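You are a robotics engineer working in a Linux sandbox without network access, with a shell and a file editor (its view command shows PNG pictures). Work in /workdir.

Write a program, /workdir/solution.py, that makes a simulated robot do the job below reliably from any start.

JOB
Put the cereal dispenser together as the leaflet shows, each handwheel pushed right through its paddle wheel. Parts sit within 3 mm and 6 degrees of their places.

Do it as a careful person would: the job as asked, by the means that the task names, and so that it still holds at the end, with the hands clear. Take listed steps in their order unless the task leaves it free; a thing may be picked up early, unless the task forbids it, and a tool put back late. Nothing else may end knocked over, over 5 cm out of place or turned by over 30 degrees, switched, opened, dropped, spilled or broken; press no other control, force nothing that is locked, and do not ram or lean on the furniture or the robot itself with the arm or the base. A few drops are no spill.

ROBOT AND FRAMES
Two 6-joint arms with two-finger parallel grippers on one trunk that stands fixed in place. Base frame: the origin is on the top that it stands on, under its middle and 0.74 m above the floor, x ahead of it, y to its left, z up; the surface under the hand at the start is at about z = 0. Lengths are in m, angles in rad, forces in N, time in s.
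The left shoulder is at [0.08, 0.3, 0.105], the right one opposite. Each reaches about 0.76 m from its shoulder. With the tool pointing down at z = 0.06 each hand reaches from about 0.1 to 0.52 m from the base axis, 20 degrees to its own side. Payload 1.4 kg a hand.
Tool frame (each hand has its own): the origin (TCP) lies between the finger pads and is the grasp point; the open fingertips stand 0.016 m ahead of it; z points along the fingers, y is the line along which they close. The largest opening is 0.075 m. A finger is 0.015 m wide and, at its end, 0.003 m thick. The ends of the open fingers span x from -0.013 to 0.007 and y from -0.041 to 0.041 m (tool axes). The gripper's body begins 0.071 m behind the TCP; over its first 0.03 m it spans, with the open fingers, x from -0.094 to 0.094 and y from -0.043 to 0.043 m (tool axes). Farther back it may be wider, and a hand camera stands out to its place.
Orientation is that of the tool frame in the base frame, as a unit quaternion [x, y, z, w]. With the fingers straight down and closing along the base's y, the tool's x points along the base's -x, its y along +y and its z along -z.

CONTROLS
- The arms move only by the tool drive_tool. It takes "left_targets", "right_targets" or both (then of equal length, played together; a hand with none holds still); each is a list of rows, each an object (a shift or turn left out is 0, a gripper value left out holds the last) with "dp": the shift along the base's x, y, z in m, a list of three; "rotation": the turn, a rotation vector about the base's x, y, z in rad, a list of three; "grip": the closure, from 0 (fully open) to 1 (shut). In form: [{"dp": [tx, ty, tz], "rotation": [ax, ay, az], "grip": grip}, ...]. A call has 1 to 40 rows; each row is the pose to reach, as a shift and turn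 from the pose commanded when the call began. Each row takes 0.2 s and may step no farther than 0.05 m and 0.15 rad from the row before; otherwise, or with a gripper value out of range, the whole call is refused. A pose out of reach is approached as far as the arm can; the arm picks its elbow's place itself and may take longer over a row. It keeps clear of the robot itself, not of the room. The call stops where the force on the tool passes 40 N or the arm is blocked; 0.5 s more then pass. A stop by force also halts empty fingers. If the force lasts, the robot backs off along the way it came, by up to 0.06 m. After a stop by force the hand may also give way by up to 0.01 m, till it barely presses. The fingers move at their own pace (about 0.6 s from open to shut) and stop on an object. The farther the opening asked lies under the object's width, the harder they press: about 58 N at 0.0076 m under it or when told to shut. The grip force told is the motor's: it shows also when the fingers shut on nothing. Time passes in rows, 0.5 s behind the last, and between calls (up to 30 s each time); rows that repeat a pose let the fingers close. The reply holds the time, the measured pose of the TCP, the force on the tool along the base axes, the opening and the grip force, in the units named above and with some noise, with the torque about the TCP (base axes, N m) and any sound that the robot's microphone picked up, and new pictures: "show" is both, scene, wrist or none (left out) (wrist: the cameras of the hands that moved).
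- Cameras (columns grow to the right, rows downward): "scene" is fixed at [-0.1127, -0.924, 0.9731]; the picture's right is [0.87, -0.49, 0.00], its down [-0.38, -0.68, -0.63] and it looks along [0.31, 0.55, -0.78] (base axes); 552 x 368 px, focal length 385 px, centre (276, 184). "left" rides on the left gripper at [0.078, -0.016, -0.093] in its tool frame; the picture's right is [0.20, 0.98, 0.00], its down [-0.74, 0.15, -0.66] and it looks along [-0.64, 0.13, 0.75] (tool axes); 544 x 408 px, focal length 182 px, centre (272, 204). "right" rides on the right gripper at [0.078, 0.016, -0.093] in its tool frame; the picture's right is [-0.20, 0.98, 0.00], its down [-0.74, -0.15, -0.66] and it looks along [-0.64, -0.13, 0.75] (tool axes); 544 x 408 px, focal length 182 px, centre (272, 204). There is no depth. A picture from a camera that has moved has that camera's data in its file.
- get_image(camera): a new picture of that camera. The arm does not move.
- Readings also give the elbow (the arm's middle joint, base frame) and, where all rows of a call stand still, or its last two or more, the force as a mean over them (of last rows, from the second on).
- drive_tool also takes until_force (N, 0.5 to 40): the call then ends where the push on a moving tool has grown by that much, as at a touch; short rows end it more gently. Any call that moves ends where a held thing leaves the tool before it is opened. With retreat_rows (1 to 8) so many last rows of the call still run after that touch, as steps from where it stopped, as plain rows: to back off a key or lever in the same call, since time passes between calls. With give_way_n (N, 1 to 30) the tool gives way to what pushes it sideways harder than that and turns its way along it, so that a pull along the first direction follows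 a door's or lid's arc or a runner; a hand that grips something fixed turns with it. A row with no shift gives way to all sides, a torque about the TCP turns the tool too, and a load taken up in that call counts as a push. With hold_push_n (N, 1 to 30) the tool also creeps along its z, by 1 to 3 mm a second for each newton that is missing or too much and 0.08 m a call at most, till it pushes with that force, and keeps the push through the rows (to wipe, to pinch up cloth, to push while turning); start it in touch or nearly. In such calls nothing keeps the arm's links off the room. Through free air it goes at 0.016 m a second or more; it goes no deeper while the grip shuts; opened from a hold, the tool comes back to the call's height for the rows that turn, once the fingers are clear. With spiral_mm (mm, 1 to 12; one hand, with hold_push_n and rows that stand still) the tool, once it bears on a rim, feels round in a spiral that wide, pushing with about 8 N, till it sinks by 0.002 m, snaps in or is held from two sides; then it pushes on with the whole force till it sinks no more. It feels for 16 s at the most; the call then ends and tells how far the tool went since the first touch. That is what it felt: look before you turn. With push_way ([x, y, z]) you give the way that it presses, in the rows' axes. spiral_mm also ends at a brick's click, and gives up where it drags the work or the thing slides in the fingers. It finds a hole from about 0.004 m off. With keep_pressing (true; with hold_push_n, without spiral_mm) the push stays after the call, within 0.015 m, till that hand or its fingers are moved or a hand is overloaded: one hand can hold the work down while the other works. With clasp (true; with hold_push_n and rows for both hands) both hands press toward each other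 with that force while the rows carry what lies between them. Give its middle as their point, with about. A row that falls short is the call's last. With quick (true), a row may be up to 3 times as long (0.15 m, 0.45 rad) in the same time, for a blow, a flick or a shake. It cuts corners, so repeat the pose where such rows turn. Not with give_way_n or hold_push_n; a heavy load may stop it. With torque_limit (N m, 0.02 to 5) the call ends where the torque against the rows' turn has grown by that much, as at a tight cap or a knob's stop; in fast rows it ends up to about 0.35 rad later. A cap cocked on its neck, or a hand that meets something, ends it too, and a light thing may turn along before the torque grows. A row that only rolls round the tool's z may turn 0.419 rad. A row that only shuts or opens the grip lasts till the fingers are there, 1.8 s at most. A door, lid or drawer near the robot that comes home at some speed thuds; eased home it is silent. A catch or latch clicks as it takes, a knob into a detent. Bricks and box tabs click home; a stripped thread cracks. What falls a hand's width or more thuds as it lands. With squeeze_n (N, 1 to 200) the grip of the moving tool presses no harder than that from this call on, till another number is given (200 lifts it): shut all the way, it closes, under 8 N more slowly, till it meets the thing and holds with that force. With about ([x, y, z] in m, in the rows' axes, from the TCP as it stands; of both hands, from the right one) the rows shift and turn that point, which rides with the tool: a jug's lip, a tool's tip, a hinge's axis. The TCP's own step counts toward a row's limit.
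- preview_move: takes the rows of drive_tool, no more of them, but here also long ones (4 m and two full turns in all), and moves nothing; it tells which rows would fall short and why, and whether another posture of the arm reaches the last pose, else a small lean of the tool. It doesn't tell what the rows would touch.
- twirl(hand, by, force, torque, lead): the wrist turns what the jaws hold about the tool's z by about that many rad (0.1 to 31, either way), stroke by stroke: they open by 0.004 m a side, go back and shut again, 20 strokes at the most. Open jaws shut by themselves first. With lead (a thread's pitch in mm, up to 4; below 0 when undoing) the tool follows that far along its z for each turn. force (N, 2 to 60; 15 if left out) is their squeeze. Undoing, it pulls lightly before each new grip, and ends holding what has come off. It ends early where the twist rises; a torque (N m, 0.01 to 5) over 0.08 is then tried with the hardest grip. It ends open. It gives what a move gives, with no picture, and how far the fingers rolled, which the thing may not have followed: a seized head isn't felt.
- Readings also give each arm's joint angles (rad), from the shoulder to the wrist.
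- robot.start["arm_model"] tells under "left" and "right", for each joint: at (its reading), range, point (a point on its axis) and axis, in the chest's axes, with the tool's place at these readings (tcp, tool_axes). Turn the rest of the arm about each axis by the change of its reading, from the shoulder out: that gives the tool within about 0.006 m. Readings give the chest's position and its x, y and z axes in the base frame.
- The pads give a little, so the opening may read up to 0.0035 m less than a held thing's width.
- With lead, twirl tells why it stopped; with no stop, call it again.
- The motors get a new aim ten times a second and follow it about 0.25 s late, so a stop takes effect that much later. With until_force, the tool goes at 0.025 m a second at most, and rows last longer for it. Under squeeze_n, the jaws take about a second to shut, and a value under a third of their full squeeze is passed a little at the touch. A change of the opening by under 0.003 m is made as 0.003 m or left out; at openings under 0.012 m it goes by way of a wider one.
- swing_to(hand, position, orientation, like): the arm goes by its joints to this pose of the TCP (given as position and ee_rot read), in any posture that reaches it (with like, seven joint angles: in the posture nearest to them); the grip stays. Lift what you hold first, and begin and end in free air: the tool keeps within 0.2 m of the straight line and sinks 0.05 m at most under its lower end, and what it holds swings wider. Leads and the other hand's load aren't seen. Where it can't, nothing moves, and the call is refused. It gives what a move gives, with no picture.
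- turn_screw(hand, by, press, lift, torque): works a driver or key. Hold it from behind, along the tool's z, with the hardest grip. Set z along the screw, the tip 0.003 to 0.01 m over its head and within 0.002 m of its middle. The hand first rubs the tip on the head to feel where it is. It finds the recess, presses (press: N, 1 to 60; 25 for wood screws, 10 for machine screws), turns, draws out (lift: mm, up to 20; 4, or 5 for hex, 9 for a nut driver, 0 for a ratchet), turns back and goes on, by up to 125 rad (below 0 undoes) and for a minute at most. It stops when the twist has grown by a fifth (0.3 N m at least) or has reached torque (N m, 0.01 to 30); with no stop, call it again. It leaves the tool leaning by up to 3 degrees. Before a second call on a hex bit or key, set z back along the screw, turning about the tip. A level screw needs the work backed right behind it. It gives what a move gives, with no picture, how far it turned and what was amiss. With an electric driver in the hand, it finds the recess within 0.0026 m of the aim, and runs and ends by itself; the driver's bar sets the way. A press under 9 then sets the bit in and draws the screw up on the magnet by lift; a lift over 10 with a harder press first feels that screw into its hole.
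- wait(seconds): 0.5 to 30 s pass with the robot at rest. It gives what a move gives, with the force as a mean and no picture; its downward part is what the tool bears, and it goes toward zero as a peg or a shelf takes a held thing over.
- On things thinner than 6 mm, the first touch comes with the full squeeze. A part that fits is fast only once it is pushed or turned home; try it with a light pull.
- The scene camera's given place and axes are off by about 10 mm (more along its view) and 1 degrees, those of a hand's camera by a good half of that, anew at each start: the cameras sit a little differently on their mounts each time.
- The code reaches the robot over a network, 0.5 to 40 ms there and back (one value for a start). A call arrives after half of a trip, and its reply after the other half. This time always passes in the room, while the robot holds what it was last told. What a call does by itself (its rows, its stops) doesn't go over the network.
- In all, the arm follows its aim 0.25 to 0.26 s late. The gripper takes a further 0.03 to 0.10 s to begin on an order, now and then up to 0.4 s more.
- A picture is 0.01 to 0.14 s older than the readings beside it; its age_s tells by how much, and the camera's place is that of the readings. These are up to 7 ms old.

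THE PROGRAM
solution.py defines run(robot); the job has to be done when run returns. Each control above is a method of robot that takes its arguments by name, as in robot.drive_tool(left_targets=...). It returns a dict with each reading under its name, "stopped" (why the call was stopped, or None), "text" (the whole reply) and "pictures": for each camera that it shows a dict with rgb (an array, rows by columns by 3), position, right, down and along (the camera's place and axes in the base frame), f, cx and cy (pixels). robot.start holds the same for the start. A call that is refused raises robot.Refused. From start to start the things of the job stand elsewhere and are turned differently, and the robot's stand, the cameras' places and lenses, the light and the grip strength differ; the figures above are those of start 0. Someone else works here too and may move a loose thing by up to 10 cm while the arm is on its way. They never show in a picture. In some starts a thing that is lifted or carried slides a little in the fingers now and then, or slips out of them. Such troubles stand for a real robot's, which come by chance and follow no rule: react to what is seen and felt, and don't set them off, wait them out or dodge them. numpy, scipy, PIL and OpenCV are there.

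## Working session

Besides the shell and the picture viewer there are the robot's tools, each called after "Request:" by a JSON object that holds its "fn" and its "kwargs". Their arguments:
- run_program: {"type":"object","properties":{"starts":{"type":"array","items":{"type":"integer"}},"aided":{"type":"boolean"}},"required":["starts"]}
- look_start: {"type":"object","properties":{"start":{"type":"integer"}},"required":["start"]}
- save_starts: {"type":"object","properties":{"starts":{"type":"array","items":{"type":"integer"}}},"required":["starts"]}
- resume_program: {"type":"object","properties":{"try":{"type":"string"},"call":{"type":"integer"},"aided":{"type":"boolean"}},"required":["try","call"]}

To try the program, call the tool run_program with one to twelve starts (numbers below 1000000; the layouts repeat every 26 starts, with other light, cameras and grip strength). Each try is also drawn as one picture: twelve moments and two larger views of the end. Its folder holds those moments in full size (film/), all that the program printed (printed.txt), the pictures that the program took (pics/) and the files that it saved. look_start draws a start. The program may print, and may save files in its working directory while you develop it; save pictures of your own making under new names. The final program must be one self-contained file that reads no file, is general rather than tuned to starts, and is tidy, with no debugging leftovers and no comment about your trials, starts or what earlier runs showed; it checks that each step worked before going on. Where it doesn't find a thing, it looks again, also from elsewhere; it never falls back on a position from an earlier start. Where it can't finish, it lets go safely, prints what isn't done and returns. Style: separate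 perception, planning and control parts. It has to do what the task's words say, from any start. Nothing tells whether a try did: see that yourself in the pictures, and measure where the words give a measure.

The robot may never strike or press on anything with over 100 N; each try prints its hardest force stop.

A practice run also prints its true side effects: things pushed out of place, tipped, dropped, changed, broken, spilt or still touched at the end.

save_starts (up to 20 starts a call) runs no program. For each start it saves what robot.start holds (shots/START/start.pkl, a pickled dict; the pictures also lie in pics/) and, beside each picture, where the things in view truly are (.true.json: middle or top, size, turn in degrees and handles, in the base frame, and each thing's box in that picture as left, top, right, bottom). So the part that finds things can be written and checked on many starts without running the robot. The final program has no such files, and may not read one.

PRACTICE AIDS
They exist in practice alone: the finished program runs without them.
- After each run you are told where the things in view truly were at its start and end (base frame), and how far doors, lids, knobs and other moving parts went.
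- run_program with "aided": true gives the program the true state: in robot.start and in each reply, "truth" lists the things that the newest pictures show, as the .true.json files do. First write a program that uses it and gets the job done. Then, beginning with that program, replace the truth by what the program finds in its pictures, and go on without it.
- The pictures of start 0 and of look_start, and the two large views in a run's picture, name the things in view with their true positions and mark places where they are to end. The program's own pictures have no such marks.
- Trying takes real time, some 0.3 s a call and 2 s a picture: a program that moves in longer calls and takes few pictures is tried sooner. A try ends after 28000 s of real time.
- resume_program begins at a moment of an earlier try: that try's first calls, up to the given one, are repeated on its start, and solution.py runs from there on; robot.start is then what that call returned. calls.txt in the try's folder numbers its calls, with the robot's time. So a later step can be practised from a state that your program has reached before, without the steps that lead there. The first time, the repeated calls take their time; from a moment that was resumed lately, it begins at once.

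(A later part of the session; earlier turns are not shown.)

```bash
cd /workdir; cat src/f_world.py src/g_sight.py
```

```text
# ======================================================================================
# Perception: what is believed about the arms, the cameras and the parts (a Kalman filter)
# ======================================================================================

class Belief:
    """The joint covariance of the errors of everything that is estimated."""

    def __init__(self):
        self.covariance, self.members = np.zeros((0, 0)), []

    def enrol(self, member, deviations):
        start = len(self.covariance)
        self.covariance = np.pad(self.covariance, (0, len(deviations)))
        self.members.append(member)
        slots = slice(start, len(self.covariance))
        self.covariance[slots, slots] = np.diag(deviations ** 2)
        return slots

    def change(self, slots, mapping, added):
        self.covariance[slots] = mapping @ self.covariance[slots]
        self.covariance[:, slots] = self.covariance[:, slots] @ mapping.T
        self.covariance[slots, slots] += added

    def doubt(self, twists, floor):
        return twists @ self.covariance @ twists.T + np.diag(floor ** 2)

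    def learn(self, twists, fit, floor):
        weights, pull = fit.likelihood()
        gain = self.covariance @ twists.T @ np.linalg.inv(np.eye(6) + weights @ self.doubt(twists, floor))
        self.covariance -= gain @ weights @ twists @ self.covariance
        self.covariance = (self.covariance + self.covariance.T) / 2
        change = gain @ pull
        for member in self.members:
            member.correct(change[member.slots])


class Node:
    """A pose that is estimated relative to its parent, or to the robot's base if it has none."""

    def __init__(self, belief, parent, local, deviations):
        self.belief, self.parent, self.local = belief, parent, local
        self.slots = belief.enrol(self, deviations)

    def pose(self):
        return self.local if self.parent is None else self.parent.pose() @ self.local

    def twists(self):
        """The twist of this pose, in its own axes, for each of the belief's errors."""
        if self.parent is None:
            out = np.zeros((6, len(self.belief.covariance)))
        else:
            out = adjoint(inverse(self.local)) @ self.parent.twists()
        out[:, self.slots] += np.eye(6)
        return out

    def correct(self, change):
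        self.local = nudged(self.local, change)

    def looseness(self, deviations):
        """The covariance of a doubt given in the parent's axes; what a tool holds turns about the fingers."""
        back = inverse(self.local)
        root = adjoint(back if isinstance(self.parent, Tool) else turned(back[:3, :3])) * deviations
        return root @ root.T

    def loosen(self, deviations, kept=1.0):
        self.belief.change(self.slots, kept * np.eye(6), self.looseness(deviations))

    def put(self, parent, local, deviations):
        self.parent, self.local = parent, local
        self.loosen(deviations, kept=0.0)


class Tool:
    """Where a tool truly is: its joints read wrong by a fixed part and by one that changes with posture."""

    FIXED = np.array([1.5, 1.5, 1.5, 1.8, 1.8, 2.5]) * DEG
    CHANGING = np.array([0.2, 0.3, 0.3, 0.35, 0.35, 0.35]) * DEG

    def __init__(self, belief, hand, q, opening):
        self.belief, self.hand, self.q, self.opening = belief, hand, q, opening
        self.errors = np.zeros(12)
        self.slots = belief.enrol(self, np.r_[self.FIXED, self.CHANGING])

    def misreading(self):
        return self.errors[:6] + self.errors[6:]

    def joints(self):
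        return self.q + self.misreading()

    def pose(self):
        return tool_pose(self.hand, self.joints())

    def spare(self, q):
        """The joints' room in a true posture; their stops go by the readings."""
        return joint_room(q - self.misreading())

    def twists(self):
        out = np.zeros((6, len(self.belief.covariance)))
        out[:, self.slots] = np.tile(jacobian(self.hand, self.joints(), self.pose()), 2)
        return out

    def correct(self, change):
        self.errors += change

    def moved(self, q, opening):
        kept = np.exp(-min(0.02, 4 * norm(q - self.q)) - norm(q - self.q) / 1.2)
        self.errors[6:] *= kept
        changing = slice(self.slots.start + 6, self.slots.stop)
        self.belief.change(changing, kept * np.eye(6), np.diag(self.CHANGING ** 2 * (1 - kept ** 2)))
        self.q, self.opening = q, opening


class Part(Node):
    """A part of the dispenser. Its parent is the tool that holds it or the part that it sits on."""

    def __init__(self, belief, name, kind):
        super().__init__(belief, None, at(), np.zeros(6))
        self.name, self.kind, self.known = name, kind, False
        self.misses = self.sightings = self.credit = self.holes_seen = self.times_moved = 0
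        self.grasp = self.home = None
        self.fallen = self.belied = self.suspect = False

    def held(self):
        return isinstance(self.parent, Tool)

    def seated(self):
        return isinstance(self.parent, Part)

    def middle(self):
        return carry(self.pose(), self.kind.middle)

    def lay(self, pose, shift, turn):
        """Believes the part to lie on the table, within that many millimetres and degrees."""
        self.put(None, pose, spread((shift, shift, 0.3), (0.3, 0.3, turn)))
        self.known, self.misses = True, 0

    def sit(self, support, home, play):
        """Believes the part to sit in its place on another one, which may have shifted a little as it went in."""
        self.put(support, home, play)
        self.home = home
        support.loosen(spread((1, 1, 0), (0, 0, 0.3)))

    def unseat(self):
        """Believes the part to hang loosely where it is."""
        self.put(None, self.pose(), spread(2, 2))

    def relabel(self, pose, wanted):
        """Takes that one of its alike orientations which brings the pose nearest to the wanted one."""
        self.turn_axes(self.kind.symmetries[np.argmin(angle_between(pose @ self.kind.symmetries, wanted))])

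    def turn_axes(self, turn):
        self.local = self.local @ turn
        self.belief.change(self.slots, adjoint(inverse(turn)), 0.0)

    def overlaps(self, other):
        points = carry(inverse(other.pose()) @ self.pose(), self.kind.skin)
        low, high = other.kind.skin.min(0) + 4 * MM, other.kind.skin.max(0) - 4 * MM
        return np.mean(np.all((points > low - [0, 0, 0.01]) & (points < high), 1)) > 0.12


def joints_read(reply, hand):
    """The posture as the motors read it; the tool's pose tells it more steadily than the joints' angles."""
    return joints_for(hand, frame(reply[hand + "_position"], Rotation.from_quat(reply[hand + "_ee_rot"]).as_matrix()))


SPARE_HOPPERS = 2


class World:
    """Everything that is believed. At first it has room for more hoppers than there are, as they are easily mistaken."""

    def __init__(self, start):
        self.belief = Belief()
        self.tools = {hand: Tool(self.belief, hand, joints_read(start, hand), start[hand + "_finger_gap"]) for hand in SIDES}
        self.cameras = {"scene": Node(self.belief, None, View(start["pictures"]["scene"]).told_pose, spread((9, 9, 15), 1.0))}
        for hand, tool in self.tools.items():
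            mount = inverse(tool.pose()) @ View(start["pictures"][hand]).told_pose
            self.cameras[hand] = Node(self.belief, tool, mount, spread((4.5, 4.5, 7), 0.55))
        chute, paddle, hopper = chute_kind(), paddle_kind(), hopper_kind()
        kinds = [("stand", stand_kind()), ("tray", tray_kind()), ("bridge", bridge_kind())]
        for colour in ("orange", "green"):
            kinds += [("chute", chute), ("paddle wheel", paddle), ("hopper", hopper),
                      (colour + " handwheel", handwheel_kind(colour)), (colour + " lid", lid_kind(colour))]
        self.parts = [Part(self.belief, name, kind) for name, kind in kinds + SPARE_HOPPERS * [("hopper", hopper)]]
        self.rests, self.setbacks, self.bare_spots, self.caution = [], [], [], 1.0

    def note(self, reply):
        for hand, tool in self.tools.items():
            tool.moved(joints_read(reply, hand), reply[hand + "_finger_gap"])

    def named(self, name):
        return [part for part in self.parts if part.name == name]

    def known(self):
        return [part for part in self.parts if part.known]

    def held(self):
        return [part for part in self.parts if part.held()]

    def bears(self, part):
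        return any(other.parent is part for other in self.parts)

    def has_room(self, part):
        """Whether a part on the table would be clear of the other parts where it is believed to lie."""
        others = [other for other in self.known() if other is not part and not other.held() and not other.misses]
        return not any(part.overlaps(other) or other.overlaps(part) for other in others)

    def lose(self, part):
        """Believes a part to have fallen from where it was, with all that it bore."""
        for other in self.parts:
            if other.parent is part:
                self.lose(other)
        part.put(None, part.pose(), spread(50, 30))
        part.known, part.fallen = False, True

    def forget(self, part):
        """Notes that a hand's camera has not found a part where it was believed to lie."""
        part.known = False
        self.bare_spots.append((part.kind, part.pose()))

    def drop_doubles(self):
        """Where two alike parts are believed to lie in one place, one of them has yet to be found."""
        for pair in combinations([part for part in self.known() if part.parent is None], 2):
            if pair[0].kind is pair[1].kind and norm(pair[0].middle() - pair[1].middle()) < 0.6 * pair[0].kind.radius:
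                min(pair, key=lambda part: part.credit).known = False

    def best_hoppers(self):
        return sorted(self.named("hopper"), key=lambda part: -part.credit * part.known)[:2]

    def drop_spares(self):
        self.parts = [part for part in self.parts if part.name != "hopper" or part in self.best_hoppers()]

    def missing(self):
        """The parts whose places are not known for sure."""
        parts = [part for part in self.parts if part.name != "hopper"] + self.best_hoppers()
        return [part for part in parts if not part.known or part.misses and part.parent is None or part.sightings < 1 + part.kind.shape.clear]

    def layout(self):
        return {part: part.pose() for part in self.known() if not part.held()}


# ======================================================================================
# Perception: following and finding the parts in a picture
# ======================================================================================

TABLE_LOW, TABLE_HIGH = np.array([-0.06, -0.92]), np.array([0.6, 0.41])
LEAFLET_X, LEAFLET_Y = 0.47, -0.25
FIT_FLOOR, FINGER_FLOOR = spread(0.2, 0.12), spread(0.5, 1.0)
STRAYS = {"held": [spread((3, 0.4, 3), (0.7, 5, 0.7)), spread((7, 1, 7), (2.5, 14, 2.5))],
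          "lying": [spread((3, 3, 0.3), (0.3, 0.3, 3)), spread((10, 10, 0.3), (0.3, 0.3, 10))],
          "seated": [spread(2, 3), spread(6, 8)]}
ENOUGH_SUPPORT = {"haze": 0.3, "steel": 0.33}


def open_table(spots):
    """Whether places on the table are clear of the robot's trunk and of where the leaflet stands."""
    behind = (spots[..., 0] > LEAFLET_X) & (spots[..., 1] > LEAFLET_Y)
    return np.all((spots > TABLE_LOW) & (spots < TABLE_HIGH), -1) & (norm(spots) > 0.07) & ~behind


def convincing(fit, strictness=1.0):
    enough = ENOUGH_SUPPORT.get(fit.shape.colour, 0.33) * strictness
    return fit.size >= 14 and fit.support >= enough and not fit.unproven.any()


class Sight:
    """One picture, from the scene camera or a hand's."""

    def __init__(self, world, name, picture):
        self.world, self.name, self.view, self.camera = world, name, View(picture), world.cameras[name]
        self.tool = world.tools.get(name)
        self.fits = {}

    def seen(self, pose):
        return inverse(self.camera.pose()) @ pose

    def calibrate_mount(self):
        """Learns from the fingers' outline how the camera sits on its gripper; it is least sure along its view."""
        believed, fingers = self.camera.local, finger_shape(self.name, self.tool.opening)
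        held = [Screen(part.kind.shape, self.seen(part.pose())) for part in self.world.known() if part.parent is self.tool]
        deviation = np.sqrt(np.diag(self.world.belief.covariance)[self.camera.slots][2])
        tries = []
        for depth in (0, -1.8, 1.8) if deviation > 3 * MM else (0,):
            self.camera.local = believed @ frame(depth * deviation * UP)
            twists = self.tool.twists() - adjoint(self.camera.local) @ self.camera.twists()
            doubt = self.world.belief.doubt(twists, FINGER_FLOOR)
            tries.append((Fit(self.view, fingers, inverse(self.camera.local), doubt, held), self.camera.local, twists))
        fit, local, twists = max(tries, key=lambda entry: entry[0].evidence)
        self.camera.local = local if convincing(fit, 1.3) else believed
        if convincing(fit, 1.3):
            self.world.belief.learn(twists, fit, FINGER_FLOOR)
        return fit

    def mask_robot(self, cell=4):
        view, balls = self.view, []
        for hand, tool in self.world.tools.items():
            centres, radii = arm_balls(hand, tool.joints(), tool.opening)
            balls += list(np.c_[centres, radii + 9 * MM][-len(LINK_RADII) if hand == self.name else 0:])
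            balls += [np.r_[arm_chain(hand, tool.joints())[0][1], 0.075], np.r_[arm_root(hand) - 0.06 * UP, 0.055]]
        centres, radii = carry(self.seen(at()), np.array(balls)[:, :3]), np.array(balls)[:, 3]
        rays = unit(view.rays(np.mgrid[0:view.size[0]:cell, 0:view.size[1]:cell].T + cell / 2)).astype(np.float32)
        along = rays @ centres.T.astype(np.float32)
        touched = (along > 0) & (along ** 2 > norm(centres) ** 2 - radii ** 2) & (norm(centres) > 1.05 * radii)
        depths = np.where(touched, along * rays[..., 2:], 9.0).min(-1).astype(np.float32)
        depths = cv2.resize(depths, view.size, interpolation=cv2.INTER_NEAREST)
        if self.tool:
            gripper = np.zeros(depths.shape, np.uint8)
            view.paint(gripper, carry(inverse(self.camera.local), finger_shape(self.name, self.tool.opening).triangles), 1)
            depths[cv2.dilate(gripper, np.ones((3, 3), np.uint8)) > 0] = 0
        view.cover_with(depths)

    def in_view(self, part):
        """Roughly how many pixels across the part looks, or 0 if it is out of the picture."""
        middle = carry(self.seen(part.pose()), part.kind.middle)
        slack = np.arcsin(min(part.kind.radius / norm(middle), 1))
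        inside = np.all(np.arctan2(np.abs(middle[:2]), middle[2]) < np.arctan(self.view.size / 2 / self.view.f) + slack)
        return 2 * self.view.f * slack * inside

    def screens(self, part):
        mine = carry(self.seen(part.pose()), part.kind.middle)
        found = []
        for other in self.world.known():
            pose = self.seen(other.pose())
            middle = carry(pose, other.kind.middle)
            gap = norm(unit(middle) - unit(mine)) - other.kind.radius / norm(middle) - part.kind.radius / norm(mine)
            if other is not part and gap < 0.1 and not (part.kind.shape.clear and other.kind is part.kind and other.parent is None):
                found.append(Screen(other.kind.shape, pose))
        return found

    def errors(self, part):
        """The twist of a part against the camera for each of the belief's errors."""
        return part.twists() - adjoint(inverse(self.seen(part.pose()))) @ self.camera.twists()

    def fit(self, part, stray=np.zeros(6), aligned=False):
        doubt = self.world.belief.doubt(self.errors(part), FIT_FLOOR) + part.looseness(stray)
        fit = Fit(self.view, part.kind.shape, self.seen(part.pose()), doubt, self.screens(part), aligned)
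        fit.unproven &= not part.seated()
        return fit

    def learn(self, part, fit):
        self.world.belief.learn(self.errors(part), fit, FIT_FLOOR)
        self.fits[part] = fit
        part.credit += fit.evidence
        if self.tool:
            part.misses, part.sightings = 0, part.sightings + 1
        if part.name == "chute" and not part.seated():
            self.check_holes(part)

    def check_holes(self, chute):
        """A chute looks alike from all four sides but for the holes in two walls, which break their even shading."""
        pose = self.seen(chute.pose())
        screens = [Screen(chute.kind.shape, pose)] + self.screens(chute)
        x, z = np.mgrid[-14:15:2, -10:11:2].reshape(2, -1)
        core, smooth = np.hypot(x, z) < 5, np.c_[x ** 0, x, z, x * x, x * z, z * z]
        for k, turn in enumerate(turns(rot_z, 4)):
            for face, rough, weight in ((29.1, 0.06, 1.0), (25.8, 0.13, 0.4)):
                spots = carry(pose @ turn, np.c_[x, np.full(len(x), face), HOLE_Z + z] * MM)
                shown, pixels = self.view.shows(spots), self.view.pixels(spots)
                for screen in screens:
                    shown[shown] = ~screen.hides(spots[shown])
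                sharpness = np.linalg.svd(np.linalg.lstsq(smooth[:, :3], pixels, rcond=None)[0][1:])[1][1]
                if shown[core].all() and shown.mean() > 0.7 and sharpness > 0.22:
                    shades = self.view.sample(self.view.logs, pixels)
                    uneven = norm(shades - smooth @ np.linalg.lstsq(smooth[shown], shades[shown], rcond=None)[0])[core]
                    vote = 2 * ramp(np.log(np.sqrt(np.mean(uneven ** 2)) / rough + 1e-6), -0.6, 0.6) - 1
                    chute.holes_seen += (-1) ** k * vote * weight * min(sharpness / 0.6, 1)
        if chute.holes_seen < 0:
            chute.turn_axes(ACROSS)
            chute.holes_seen *= -1

    def strays(self, part, fit):
        """Ways in which a part may have moved: its pose against its parent, the doubt of that, and how unlikely it is."""
        here, (near, far) = part.local, STRAYS["held" if part.held() else "seated" if part.parent else "lying"]
        found = [(here, near, 1), (here, far, 2)] + [(part.home, 0.4 * near, 1)] * part.seated()
        if part.held():
            down = unit(-part.parent.pose()[2, :3] * [1, 0, 1])
            found += [(shifted(here, down * slide * MM), 0.4 * near, 1) for slide in (4, 8)]
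        if part.held() and not convincing(fit):
            found += [(turned(rot_y(angle * DEG)) @ here, far, 3) for angle in (-50, -25, 25, 50)]
        if fit.support > 0.2 and (part.held() or not part.kind.shape.clear):
            slides = [here @ frame(axis * slide * MM) for axis in np.eye(3)[fit.unproven] for slide in range(-96, 97, 12)]
            fixed = 1 if part.held() else 2
            found += [(pose, near, 2) for pose in slides if abs(pose[fixed, 3] - here[fixed, 3]) < 0.3 * apart(pose, here)]
        return found

    def track_stray(self, part, fit):
        """Takes the part to have moved if that suits the picture clearly better, along the unproven axes if there are any."""
        merit = (lambda tried: tried.proofs[fit.unproven].min()) if fit.unproven.any() else lambda tried: tried.evidence
        here = part.local
        best, least = (here, np.zeros(6)), max(merit(fit), 0)
        for part.local, stray, unlikely in self.strays(part, fit):
            if part.parent is None and apart(part.local, here) > 0.02 and not self.world.has_room(part):
                continue
            moved = self.fit(part, stray)
            same_size = min(fit.size / max(moved.size, 1), 1) if convincing(fit, 1.15) else 1
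            weighed = (same_size * merit(moved) - 1 - 2 * unlikely) / (1 + 0.12 * unlikely)
            if convincing(moved, 1.15) and moved.size > (80 if part.kind.shape.clear else 30) and weighed > least:
                best, least = (part.local, stray), weighed
        part.local = best[0]
        part.loosen(best[1])
        return self.fit(part) if best[1].any() else fit

    def follow(self, part, watched):
        """Corrects the belief by where the part shows. A watched one, or a loose one that fits badly, may have moved."""
        fit = self.fit(part)
        plain, poor = fit.size > 40 and fit.contour.share_seen > 0.45, not convincing(fit, 1.15)
        if part.seated():
            doubted = watched and (part.suspect or not self.world.bears(part)) and (poor or not part.kind.shape.clear)
        else:
            doubted = watched or plain and poor
        if doubted:
            fit = self.track_stray(part, fit)
        if self.tool:
            part.belied = fit.size > 40 and not convincing(fit, 0.7)
        if convincing(fit, 0.88 if part.seated() and part.kind.shape.clear and fit.size > 150 else 1.0):
            self.learn(part, fit)
        elif plain:
            part.misses += 1
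            part.credit -= 0.2 * fit.size
        return fit

    def unexplained(self, colour, part):
        """The pixels of this colour that belong to neither the robot nor another known part."""
        taken = (self.view.cover < 0.25).astype(np.uint8)
        for other in self.world.known():
            if other is not part and other in self.fits and (other.kind is part.kind or not other.kind.shape.clear):
                self.view.paint(taken, carry(self.seen(other.pose()), other.kind.shape.triangles), 1)
        taken = cv2.dilate(taken, np.ones((5, 5), np.uint8))
        return (self.view.colours[colour] > 0.5) & (taken == 0) & (self.view.cover > 8)

    def on_table(self, pixels, height):
        pose = self.camera.pose()
        rays = self.view.rays(pixels) @ pose[:3, :3].T
        return pose[:3, 3] + rays * ((height - pose[2, 3]) / np.minimum(rays[..., 2:], -1e-3))

    def seeds(self, part, colour, height):
        """Places at that height over the table where a patch of the colour shows."""
        mask = self.unexplained(colour, part)
        spots = self.on_table(np.c_[columns, rows], height)[:, :2]
        mask[rows, columns] = open_table(spots)
        scale = lambda spot: self.view.f / carry(self.seen(at()), spot)[..., 2].clip(0.05)
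        if colour == "haze":
            grid = np.mgrid[0.08:0.57:0.045, -0.8:0.35:0.045, height:1:9].reshape(3, -1).T
            grid = grid[self.view.shows(carry(self.seen(at()), grid)) & (scale(grid) > 270) & open_table(grid[:, :2])]
            pixels = self.view.pixels(carry(self.seen(at()), grid))
            if not len(grid):
                return []
            filled = self.view.sample(cv2.blur(mask.astype(np.float32), (21, 21)), pixels)
            return [grid[k] for k in np.argsort(-filled)[:24] if filled[k] > 0.25]
        _, _, stats, centres = cv2.connectedComponentsWithStats(mask.astype(np.uint8))
        spots = self.on_table(centres[1:], height)
        areas = stats[1:, cv2.CC_STAT_AREA] / scale(spots) ** 2
        fitting = (areas > 1e-4) & (areas < 6 * part.kind.radius ** 2) & (stats[1:, cv2.CC_STAT_AREA] > 15)
        return [spots[k] for k in np.argsort(-areas) if fitting[k]][:6]

    def guesses(self, part, lies):
        """Poses in which the part might lie by the patches of its colour, the likeliest first."""
        kind, ranked = part.kind, []
        step = np.clip(0.012 / kind.radius, 6 * DEG, 20 * DEG)
        for lie in lies:
            for colour, mark in kind.marks:
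                mark = carry(lie, mark)
                for seed in self.seeds(part, colour, mark[2]):
                    distance = carry(self.seen(at()), seed)[2]
                    shifts = shift_grid(np.clip(self.view.f * min(0.5 * kind.radius, 0.03) / distance, 5, 40), 9)
                    best = (0.0, None)
                    for yaw in kind.headings(lie, step):
                        pose = frame(seed - rot_z(yaw) @ mark, rot_z(yaw)) @ lie
                        contour = Contour(self.view, kind.shape, self.seen(pose), [], 50)
                        if contour.share_seen > 0.3 and len(contour.points) > 10:
                            scores = contour.likeness(shifts) / np.sqrt(contour.length.sum())
                            if scores.max() > best[0]:
                                pixel = self.view.pixels(carry(self.seen(at()), seed)) + shifts[scores.argmax()]
                                best = (scores.max(), shifted(pose, self.on_table(pixel, mark[2]) - seed))
                    if best[1] is not None:
                        ranked.append(best)
        return [pose for _, pose in sorted(ranked, key=lambda guess: -guess[0])]

    def find(self, part, lies):
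        """Looks all over the picture for a part that is not where it was believed to be."""
        best, before = None, (part.parent, part.local, part.known, part.misses, self.world.belief.covariance.copy())
        for guess in self.guesses(part, lies)[:2 + len(lies)]:
            part.lay(guess, 8, 6)
            mistaken = not self.tool and any(kind is part.kind and apart(pose, guess) < 0.04 for kind, pose in self.world.bare_spots)
            if not mistaken and self.world.has_room(part):
                fit = self.fit(part, aligned=True)
                likely = convincing(fit, 1.2) and fit.contour.share_seen > 0.3
                if likely and open_table((self.camera.pose() @ fit.pose)[:2, 3]) and (best is None or fit.evidence > best[0].evidence):
                    best = (fit, guess)
        part.parent, part.local, part.known, part.misses, self.world.belief.covariance = before
        if best:
            part.lay(best[1], 100, 30)
            part.sightings = part.credit = part.holes_seen = 0
            self.learn(part, best[0])
        return best is not None


class Eyes:
    """Takes pictures and keeps the belief about the parts up to date."""

    def __init__(self, robot, world):
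        self.robot, self.world, self.views = robot, world, {}

    def would_show(self, hand, tool, parts):
        """How much of each of these parts' edges a hand's camera would see from a tool pose."""
        mount = self.world.cameras[hand].local
        poses = {part: inverse(mount) @ (part.local if part.parent is self.world.tools[hand] else inverse(tool) @ part.pose())
                 for part in self.world.known() if part.parent or part in parts}
        screens = {part: Screen(part.kind.shape, pose) for part, pose in poses.items()}
        return np.array([Contour(self.views[hand], part.kind.shape, poses[part],
                                 [screens[other] for other in screens if other is not part], 40).length.sum() for part in parts])

    def look(self, camera, watched=()):
        return self.study(camera, self.robot.get_image(camera=camera)["pictures"][camera], watched)

    def study(self, camera, picture, watched=()):
        sight = Sight(self.world, camera, picture)
        if sight.tool:
            sight.calibrate_mount()
        sight.mask_robot()
        self.views[camera] = sight.view
        faint = lambda part: part.kind.shape.colour in ENOUGH_SUPPORT
        for part in sorted(self.world.known(), key=lambda part: (part in watched, faint(part), -sight.in_view(part))):
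            if sight.in_view(part) > 15 and (sight.tool or not part.kind.shape.clear):
                sight.follow(part, part in watched)
        absent = set()
        for part in sorted(self.world.parts, key=lambda part: (faint(part), not part.known)):
            if any(other.parent is part for other in sight.fits):
                part.misses = 0
            astray = part.known and part.misses and part.parent is None and part not in sight.fits
            if (astray or not part.known) and (sight.tool or not part.kind.shape.clear):
                if part.kind in absent or not sight.find(part, part.kind.lies if part.fallen else part.kind.lies[:1]):
                    absent.add(part.kind)
                    if part.known and part.misses > 1 and sight.tool:
                        self.world.forget(part)
        self.world.drop_doubles()
        return sight
```

```bash
cd /workdir; cat src/d_parts.py
```

```text
# ======================================================================================
# The parts: how they look, lie and may be held
# ======================================================================================

def turns(rotate, count):
    return turned(rotate(np.arange(count) * 2 * np.pi / count))


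class Grasp:
    """The tool's pose in a part's axes, with the width gripped and the opening to come in with.

    A grasp that is only planned keeps the full margins; one that has been made needs just a share of them.
    """

    def __init__(self, pose, width, opening, cost=0.0, margins=1.0):
        self.pose, self.width, self.opening, self.cost, self.margins = pose, width, opening, cost, margins

    def release(self):
        return min(self.opening, self.width + 13 * MM)


def pinches(spot, depth, width, opening, leans, best_lean=0, cost=0.0):
    """Grasps that close along the spot's y, with the fingertips that far below it, at each lean."""
    tip = np.array([(6, 0, 16), (-3, 0, 16), (-11, 0, 11), (-29, 0, -11), (-65, 0, -51)])
    found = []
    for lean in leans:
        rotation = rot_y(-lean * DEG) @ FINGERS_DOWN
        height = -depth - (tip @ rotation.T)[:, 2].min()
        back = -(rotation @ [-1, 0, 16 - min(depth / 2, 8)])[0]
        found.append(Grasp(spot @ at(back, 0, height, rotation), width * MM, opening * MM, cost + ((lean - best_lean) / 40) ** 2))
    return found


class Kind:
    """What alike parts share.

    Lies are the poses in which such a part rests on the table, the usual one first; marks are spots of a known colour.
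    The fingers may come at it slanted sideways by one of the slants; it then tips up as they close.
    """

    def __init__(self, shape, symmetries, lies, grasps, marks=None, slants=(0,)):
        self.shape, self.symmetries, self.lies, self.grasps = shape, symmetries, lies, grasps
        self.slants, self.skin = np.array(slants) * DEG, shape.skin()
        corners = shape.triangles.reshape(-1, 3)
        self.middle = (corners.min(0) + corners.max(0)) / 2
        self.radius = norm(corners - self.middle).max()
        self.marks = marks or [(shape.colour, self.middle)]

    def nearest_lie(self, pose):
        lies = np.concatenate([lie @ self.symmetries for lie in self.lies])
        return lies[np.argmax(lies[:, 2, :3] @ pose[2, :3])]

    def level(self, pose):
        """The resting pose nearest to a pose."""
        lie = self.nearest_lie(pose)
        turn = pose[:3, :3] @ lie[:3, :3].T
        flat = rot_z(np.arctan2(turn[1, 0] - turn[0, 1], turn[0, 0] + turn[1, 1]))
        return frame(np.r_[pose[:2, 3], lie[2, 3]], flat @ lie[:3, :3])

    def tipped(self, pose):
        return np.max((self.lies[0] @ self.symmetries)[:, 2, :3] @ pose[2, :3]) < 0.7

    def headings(self, lie, step):
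        """The turns on the table that make a difference to a part that lies like this."""
        alike = np.sum((lie @ self.symmetries @ inverse(lie))[:, 2, 2] > 0.999)
        return np.arange(0, 2 * np.pi / alike - 1e-6, step)


ACROSS = turned(rot_z(np.pi / 2))
WINDOW_X, PIN_X, HOLE_Z, KNOB_RADIUS, KNOB_FACE = 60, 128, 51, 17, -42.3


def stand_kind():
    s = Shape("steel")
    s.block(139.7, 62.1, 3.7, 16, bevel=2.8)
    s.keep_clear(140, 62, 0, 20)
    for side in (-1, 1):
        s.block(8.6, 29, 16, 109.4, at(side * PIN_X), caps=(0, 1), unseen=(0,), bevel=0.8)
        s.loft([(circle(4.9, 12), 109.4), (circle(4.9, 12), 130)], at(side * PIN_X), caps=(0, 1), round_sides=True,
               unseen=(0,), bevel=2)
        s.block(89.4, 1.35, 16, 19.8, at(0, side * 43), caps=(0, 1))
        s.block(1.35, 29.4, 16, 19.8, at(side * 103), caps=(0, 1))
        s.block(27.9, 6.3, 5.1, 16.15, at(side * WINDOW_X, -56), colour="green" if side > 0 else "orange")
        s.keep_clear(8.5, 28.5, 18, 110, side * PIN_X)
        s.keep_clear(5, 5, 110, 130, side * PIN_X)
    grasps = [g for side in (-1, 1) for turn in turns(rot_z, 2)
              for g in pinches(at(side * PIN_X, 0, 109.5) @ ACROSS @ turn, 35, 17.2, 45, range(-30, 51, 10))]
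    marks = [("orange", np.array([-WINDOW_X, -56, 16]) * MM), ("green", np.array([WINDOW_X, -56, 16]) * MM)]
    return Kind(s, turns(rot_z, 1), [at()], grasps, marks)


def tray_kind():
    s = Shape("black")
    outer, inner = square(100, 39.9, 7.1), square(97.6, 37.5, 4.7)
    s.loft([(outer, 0), (outer, 20), (inner, 20), (inner, 2.5)], round_sides=True, soft=(0, 1, 2), unseen=(3,), bevel=(7.5, 1.1, 1.1, 0))
    s.keep_clear(100, 40, 0, 2.5)
    s.keep_walls_clear(100, 40, 2.5, 20)
    grasps = [g for turn in turns(rot_z, 2) for x in (0, -15, 15, -45, 45)
              for g in pinches(at(x, 38.8, 20) @ turn, 10.5, 2.5, 30, range(-40, 41, 10), 0, (x / 30) ** 2)]
    grasps += [g for turn in turns(rot_z, 2)
               for g in pinches(at(98.5, 0, 20) @ ACROSS @ turn, 10.5, 2.5, 30, range(-30, 41, 10), 0, 1.5)]
    return Kind(s, turns(rot_z, 2), [at()], grasps, slants=(0, -8, 8, -16, 16))


def bridge_kind():
    s = Shape("black")
    edge = [(-140, -22), (-96, -22), (-96, -36), (-24, -36), (-24, -18), (24, -18), (24, -36), (96, -36), (96, -22), (140, -22)]
    outline = np.array(edge + [(-x, -y) for x, y in edge])
    s.loft([(outline, -5.8), (outline, 5.8)], solid=False)
    for facing in (-1, 1):
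        s.plate(24, 18, 6 * facing, facing=facing)
        for side in (-1, 1):
            s.plate(22, 22, 6 * facing, at(side * 118), facing)
            s.mark(circle(5.5, 12), at(side * PIN_X, 0, 6 * facing, rot_x((1 - facing) * np.pi / 2)))
            for bar in (-1, 1):
                s.plate(36, 6.9, 6 * facing, at(side * WINDOW_X, bar * 29.1), facing)
                s.plate(6.9, 22.2, 6 * facing, at(side * WINDOW_X + bar * 29.1), facing)
    for side in (-1, 1):
        s.loft([(square(22.2, 22.2), 5.8), (square(22.2, 22.2), -5.8)], at(side * WINDOW_X), caps=(1, -1), solid=False)
        s.keep_clear(36, 36, -6, 6, side * WINDOW_X)
        s.keep_clear(22, 22, -6, 6, side * 118)
    s.keep_clear(24, 18, -6, 6)
    symmetries = np.concatenate([turns(rot_z, 2), turns(rot_z, 2) @ turned(rot_x(np.pi))])
    return Kind(s, symmetries, [at(z=6)], pinches(at(z=6), 10.5, 36, 58, range(-30, 31, 10), -10),
                slants=(0, -6, 6, -12, 12))


def chute_kind():
    s = Shape("white")
    outer, inner, spout, bore = square(29, 29, 3.7), square(25.9, 25.9, 0.5), square(20.4, 20.4, 1), square(17.5, 17.5, 0.5)
    s.loft([(spout, 0), (spout, 16), (outer, 16), (outer, 66), (inner, 66), (inner, 26), (bore, 16), (bore, 0)],
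           caps=(0, 0), round_sides=True, unseen=(1, 5, 6))
    for side in (-1, 1):
        s.mark(circle(4.5, 12), at(0, side * 29, HOLE_Z, rot_x(-side * np.pi / 2)))
    s.keep_walls_clear(29, 29, 16, 66)
    s.keep_clear(21, 21, 0, 16)
    grasps = [g for turn in turns(rot_z, 4)[:2] for g in pinches(at(z=66) @ turn, 22, 58, 75, [*range(-60, 61, 10), 90], 5)]
    grasps += [g for turn in turns(rot_z, 4)[:2] for flip in turns(rot_z, 2)
               for g in pinches(turn @ at(0, 27.5, 66) @ flip, 14, 3.1, 28, range(-20, 21, 10), 0, 2.0)]
    on_side = at(0, 33, 29, rot_x(90 * DEG))
    return Kind(s, turns(rot_z, 2), [at(), on_side, on_side @ ACROSS], grasps)


def paddle_kind():
    s = Shape("red")
    s.loft([(circle(7.3, 12), -25.3), (circle(7.3, 12), 25.3)], ALONG_Y, round_sides=True)
    for turn in turns(rot_z, 6):
        s.block(6.75, 1.1, -19.25, 19.25, ALONG_Y @ turn @ at(14.05))
    for side in (-1, 1):
        s.mark(circle(4.4, 12), at(0, side * 25.3, 0, rot_x(-side * np.pi / 2)))
    s.keep_clear(12, 25, -19, 19)
    s.keep_clear(21, 19, -3, 3)
    symmetries = np.concatenate([turns(rot_y, 6), turns(rot_y, 6) @ turned(rot_z(np.pi))])
    return Kind(s, symmetries, [at(z=18.7), at(0, 0, 26, rot_x(63 * DEG))],
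                pinches(at(z=18.5) @ ACROSS, 11, 22.7, 40, range(-40, 51, 10), 0))


def handwheel_kind(colour):
    s = Shape(colour)
    s.loft([(circle(KNOB_RADIUS), KNOB_FACE), (circle(KNOB_RADIUS), -21.4)], ALONG_Y, round_sides=True, bevel=2.6)
    s.loft([(circle(7, 12), -21.4), (circle(7, 12), -18.7)], ALONG_Y, caps=(0, 1), round_sides=True, unseen=(0,))
    s.loft([(circle(4.07, 12), -18.7), (circle(4.07, 12), 39), (circle(2.7, 12), 42.5)], ALONG_Y, caps=(0, 1),
           round_sides=True, soft=(1, 2), colour="steel")
    s.keep_clear(15, 11, -15, 15, 0, -32)
    s.keep_clear(4, 32, -4, 4, 0, 10.5)
    grasps = [g for turn in turns(rot_z, 2)
              for g in pinches(at(0, -34, 5) @ ACROSS @ turn, 11, 34.4, 56, range(-30, 51, 10), 0)]
    lies = [at(z=KNOB_RADIUS), at(0, 0, -KNOB_FACE, rot_x(90 * DEG))]
    return Kind(s, turns(rot_y, 24), lies, grasps, [(colour, np.array([0, -32, 0]) * MM)])


def hopper_kind():
    s = Shape("haze", clear=True)
    s.loft([(square(half, half), z) for half, z in ((25.5, 0), (25.5, 11.8), (47.5, 39.5), (47.5, 130), (44.6, 130))], caps=(0, 0))
    s.keep_walls_clear(47.5, 47.5, 30, 130)
    s.keep_clear(28, 28, 0, 30)
    grasps = [g for turn in turns(rot_z, 2) for g in pinches(at(0, 46, 130) @ turn, 24, 2, 30, range(-50, 51, 10), 20)]
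    grasps += pinches(at(25, 0, 5, rot_y(90 * DEG)) @ at(rotation=rot_z(np.pi)), 34, 51, 72, (0,), cost=3.0)
    return Kind(s, turns(rot_z, 4), [at(), at(0, 65, 47.5, rot_x(90 * DEG))], grasps)


def lid_kind(colour):
    s = Shape(colour)
    plug = square(43.7, 43.7, 3.4)
    s.loft([(plug, 0), (plug, 8.4)], round_sides=True, unseen=(1,), bevel=(1.8, 0))
    s.block(48.3, 48.3, 8.4, 11.1, bevel=0.3)
    s.loft([(circle(9.2), 11.1), (circle(9.5), 23.5), (circle(11.8), 28.2), (circle(11.8), 32)], caps=(0, 1), round_sides=True,
           soft=(1, 2), bevel=(0, 0, 0, 0.8))
    s.keep_clear(48.5, 48.5, 0, 10)
    s.keep_clear(9, 9, 10, 32)
    grasps = [g for turn in turns(rot_z, 24)[:6] for g in pinches(at(z=32) @ turn, 17, 22, 48, range(-50, 51, 10), 20)]
    return Kind(s, turns(rot_z, 4), [at()], grasps, [(colour, np.array([0, 0, 11]) * MM)])


def finger_shape(hand, opening):
    """The fingers as their camera sees them; the carriage and the body only hide."""
    s, half = Shape("finger"), opening / MM / 2
    for side in (-1, 1):
        root = -67 if side == -SIDES[hand] else -61.5
        rings = [(np.array([(6, 0.3), (6, thick), (6 - wide, thick), (6 - wide, hollow)]) + [0, half], z)
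                 for z, wide, thick, hollow in ((root, 85, 23.3, 3.2), (-50.5, 71, 23.8, 3.2), (-10.6, 35.4, 7.3, 0.8),
                                                (11, 16.7, 3.3, 0), (16, 8.9, 2.4, -0.2))]
        s.loft([((ring * [1, side])[::side], z) for ring, z in rings], round_sides=True, soft=(4,), unseen=(0, 1, 2, 3))
    count = len(s.edges)
    s.block(8, 20, -80, -60.5, at(-2, -SIDES[hand] * (half - 17)))
    s.block(20, 14, -80, -60, at(-70, SIDES[hand] * (half + 10)))
    s.block(47, 49, -100, -70, at(-44))
    s.edges, s.outline_only = s.edges[:count], s.outline_only[:count]
    return s
```

```bash
cd /workdir; X="CHECKPOINT" N=80 W=170 tools/lg 060_start325 232 272; X="CHECKPOINT" N=60 W=170 tools/lg 060_start321 86 121
```

```text
/workdir/runs/060_start325
232 562 glide err [-2.8 1.8 -2.1] [ 1. 1.2 -2. ] F [-16.3, 1.5, 1.8]
233 562 look right st 0.48/549
235 564 grip 30 -> 30.4
236 568 glide err [ 3.4 0.8 -1.1] [ 0.3 -0.3 -0.3] F [-0.6, -0.5, -1.1]
237 568 look right st 0.47/686
237 568 DONE stand T [ 0. 0. 65.] yaw 0 tilt 0 z [0.0, 0.13] bel [-0. -0. 2.] st [0.307, -0.195]
237 568 MOVE tray right 0.2 seat [-65. 27. 93. 58. 90. -79.] [ 34. -1. 124. 56. 89. -61.] plan 3s
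239 578 look right tr 0.56/208
241 582 look right tr 0.58/286
242 588 glide err [ 0.4 0.7 -1.1] [ 0.1 0.2 -0. ] F [-0.6, 0.1, -1.0]
243 589 grip 0 -> 2.1
244 592 glide err [ 0.8 1. -2.8] [ 0.8 0.3 -0. ] F [1.3, -1.9, -1.7]
245 592 look right tr 0.65/210
247 599 look scene 
248 599 look right st 0.54/439 tr 0.56/208
250 603 look right st 0.54/198 tr 0.71/208
252 609 glide err [-1.7 -1.1 1.6] [-0.1 0.3 0.1] F [1.2, 0.5, -1.2]
252 609 misfit@9 2.3 1.5 [ 0.9 -1.9 1.3 -0.3 -0. 0.1]
253 612 glide err [-1.4 0.2 -0.1] [-0. 0.2 0.1] F [-0.6, -0.7, -1.9]
253 612 misfit@9 1.6 -0.1 [-0.3 -1.4 -0.2 -0.2 -0. 0.1]
254 614 glide err [-0.9 -0.2 0. ] [-0. 0.2 -0.2] F [1.2, 0.5, -0.6]
254 614 misfit@10 1.5 -0.0 [ 0.3 -1. -0.1 -0.2 -0. -0.2]
255 616 glide err [-0.5 -0. -0.1] [ 0.2 0. -0.1] F [-1.0, -0.1, -2.1]
255 616 misfit@10 0.6 -0.0 [-0. -0.5 -0.1 -0. 0.2 -0.1]
256 616 look right tr 0.74/210
256 616 misfit@10 0.9 -0.2 [-0.9 0. -0.5 0.4 0.2 0.1]
257 619 glide err [ 2.4 0.6 -0.3] [ 0.3 -1.1 -0. ] F [-2.5, -1.6, -2.2]
258 622 glide err [0.2 0. 2.1] [ 0.2 -0.5 0.2] F [-2.4, -2.5, -0.3]
259 624 glide err [-2.8 2.3 1.4] [ 0.9 -0. -0.4] F [-4.4, -1.9, -1.7]
260 627 glide err [-2.3 2.5 2.5] [1.2 0.6 0.2] F [-0.2, -0.5, 0.3]
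261 629 glide err [-0.5 1.7 2.3] [0.6 0.7 0.4] F [2.5, 1.1, 1.4]
262 629 look right tr 0.77/162
262 629 misfit@0 2.6 0.2 [ 0.1 2.1 -0.9 2.3 0.3 0.3]
264 631 grip 16 -> 15.1
265 634 glide err [ 2.4 1.3 -1.1] [ 0.4 -0.5 0.2] F [0.0, -0.3, -1.2]
266 634 look right tr 0.70/217
266 634 misfit@0 2.2 -0.0 [ 0.2 1.4 -0.1 0.2 -0. 0.4]
266 634 verify tr True 0.48
266 634 misfit@0 2.2 -0.0 [ 0.2 1.4 -0.1 0.2 -0. 0.4]
268 637 look right tr 0.61/237
268 637 misfit@0 2.5 -0.0 [ 0.1 1.6 -0.2 0.1 -0.1 0.5]
270 640 look right tr 0.55/102
270 640 misfit@0 2.7 -0.0 [ 0.1 1.5 -0.1 0.1 0.1 0.6]
270 640 DONE tray [ 0.1 1.5 -0.1 0.1 0.1 0.6] T [ 0. 0. 29.] yaw 181 tilt 4 z [0.016, 0.041] bel [ 0. 2. -3.] st [0.307, -0.195]
270 640 MOVE bridge right 2.5 seat [ 80. 33. 84. 60. 79. -80.] [ 24. 0. 102. 74. 80. -71.] plan 1s
272 647 look right br 0.47/467
/workdir/runs/060_start321
 87 169 look right st 0.56/153 tr 0.73/203
 89 174 glide err [-2. -1. 1.8] [-0.2 0.6 0. ] F [0.9, -0.6, -0.7]
 89 174 misfit@9 2.5 2.5 [ 0.7 -2.4 2.2 -0.6 -0.1 0. ]
 90 177 glide err [-0.4 -0.9 0.5] [-0.1 -0. -0. ] F [-0.7, -1.0, -0.6]
 90 177 misfit@9 1.0 0.7 [ 0.8 -0.5 0.5 0. -0.1 -0. ]
 91 177 look right tr 0.72/204
 91 177 misfit@9 1.3 0.8 [ 1.2 -0.3 0.5 0.2 -0.3 -0.1]
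 92 180 glide err [ 0.8 -0.8 1.8] [-0.3 -0.3 0. ] F [-0.4, 0.2, -0.9]
 92 180 misfit@10 1.4 2.1 [ 1.1 0.8 1.7 0.2 -0.3 0. ]
 93 182 glide err [ 0.2 -0.7 0.2] [-0.2 -0.2 -0.1] F [-0.8, 0.4, -1.8]
 93 182 misfit@10 0.8 0.4 [ 0.7 0.2 0.1 0.2 -0.2 -0.1]
 94 182 look right tr 0.74/204
 94 182 misfit@10 0.8 0.3 [ 0.7 0.3 -0. 0.3 -0.2 -0. ]
 95 185 glide err [-3.1 1. -3.1] [-0.2 0.9 -0.2] F [-3.3, 0.6, -1.9]
 96 187 glide err [-3.3 0.7 0.1] [-0.1 0.3 -0.3] F [-3.2, 0.4, -2.5]
 97 190 glide err [ 2.8 3.1 -1.6] [ 0.2 0. -0.5] F [3.2, 0.0, -1.1]
 98 192 glide err [2.2 3.5 2.6] [ 1.1 -0.7 -0. ] F [0.0, -1.1, -0.9]
 99 194 glide err [4.5 2. 7.7] [ 0.7 -1.5 0.3] F [0.4, -2.2, 2.3]
100 194 look right tr 0.76/162
100 194 misfit@0 3.5 3.9 [-0. 2.6 3.4 -1.1 0.2 0.5]
100 194 misfit@0 3.5 3.9 [-0. 2.6 3.4 -1.1 0.2 0.5]
101 196 glide err [ 0.1 0.7 -1.7] [ 0.1 0.1 -0. ] F [-0.4, -1.0, -0.8]
102 199 glide err [-1.4 1.5 -3.2] [0.2 0.7 0.3] F [0.8, -0.5, -2.1]
102 199 misfit@9 2.6 -2.3 [-1.6 -1.4 -2.7 -0.6 0.3 0.3]
103 202 glide err [ 0.1 1.2 -0.8] [-0. 0.1 0.2] F [-0.2, 0.9, -3.1]
103 202 misfit@9 1.4 -0.7 [-1. 0.3 -0.7 -0.1 -0. 0.2]
104 204 glide err [ 0.4 1. -0.1] [-0. 0.1 0.1] F [1.2, -0.1, -2.1]
104 204 misfit@10 1.1 0.0 [-0.8 0.5 -0. -0.1 -0. 0.1]
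105 204 look right tr 0.74/204
105 204 misfit@10 1.1 -0.1 [-0.7 0.6 -0.2 -0.1 0. 0.1]
106 207 glide err [-2.1 -2.3 0.6] [-0.3 0.5 -0.9] F [1.2, 0.9, -0.5]
107 210 glide err [-2.7 -1.1 2.5] [-0.3 -0.1 -0.6] F [-3.2, 0.5, -1.6]
108 212 glide err [-0.2 -1.7 1.3] [-0.2 0.2 -0.8] F [2.1, -0.5, -0.8]
109 214 glide err [-0.9 -0.1 5.3] [ 0.8 -0.8 0.1] F [-1.6, -0.5, -0.2]
110 217 glide err [ 2.5 -1.9 6.4] [-0. -1.3 0. ] F [0.0, 0.4, -0.9]
111 217 look right tr 0.72/185
111 217 misfit@0 3.8 2.5 [ 3.7 -0.1 1.6 -1.6 -0.4 -0.1]
113 219 grip 16 -> 15.3
114 221 glide err [ 1.2 -1.1 0.7] [-0. -0.6 -0.3] F [1.1, 0.7, -2.2]
115 221 look right tr 0.61/195
115 221 misfit@0 1.8 1.1 [ 0.3 0.5 0.6 -0.6 -0.3 -0.7]
115 221 verify tr True 0.43
115 221 misfit@0 1.8 1.1 [ 0.3 0.5 0.6 -0.6 -0.3 -0.7]
117 224 look right tr 0.64/195
117 224 misfit@0 5.5 20.4 [ -1.2 -4.8 16.3 -10.3 -0.6 0.1]
119 229 look right tr 0.58/187
119 229 misfit@0 12.4 22.3 [ 1. -11.6 18.6 -4.1 -2.5 -0.5]
119 229 TROUBLE the tray does not sit right T [ 3.1 0.6 29. ] yaw 1 tilt 1 z [0.016, 0.041] bel [ -3. -11. 16.] st [0.335, -0.346]
120 229 look scene 
120 229 MOVE tray right 0.2 seat [-19. 1. 117. 64. 93. 64.] [-20. 2. 121. 55. 89. 60.] plan 0s
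```

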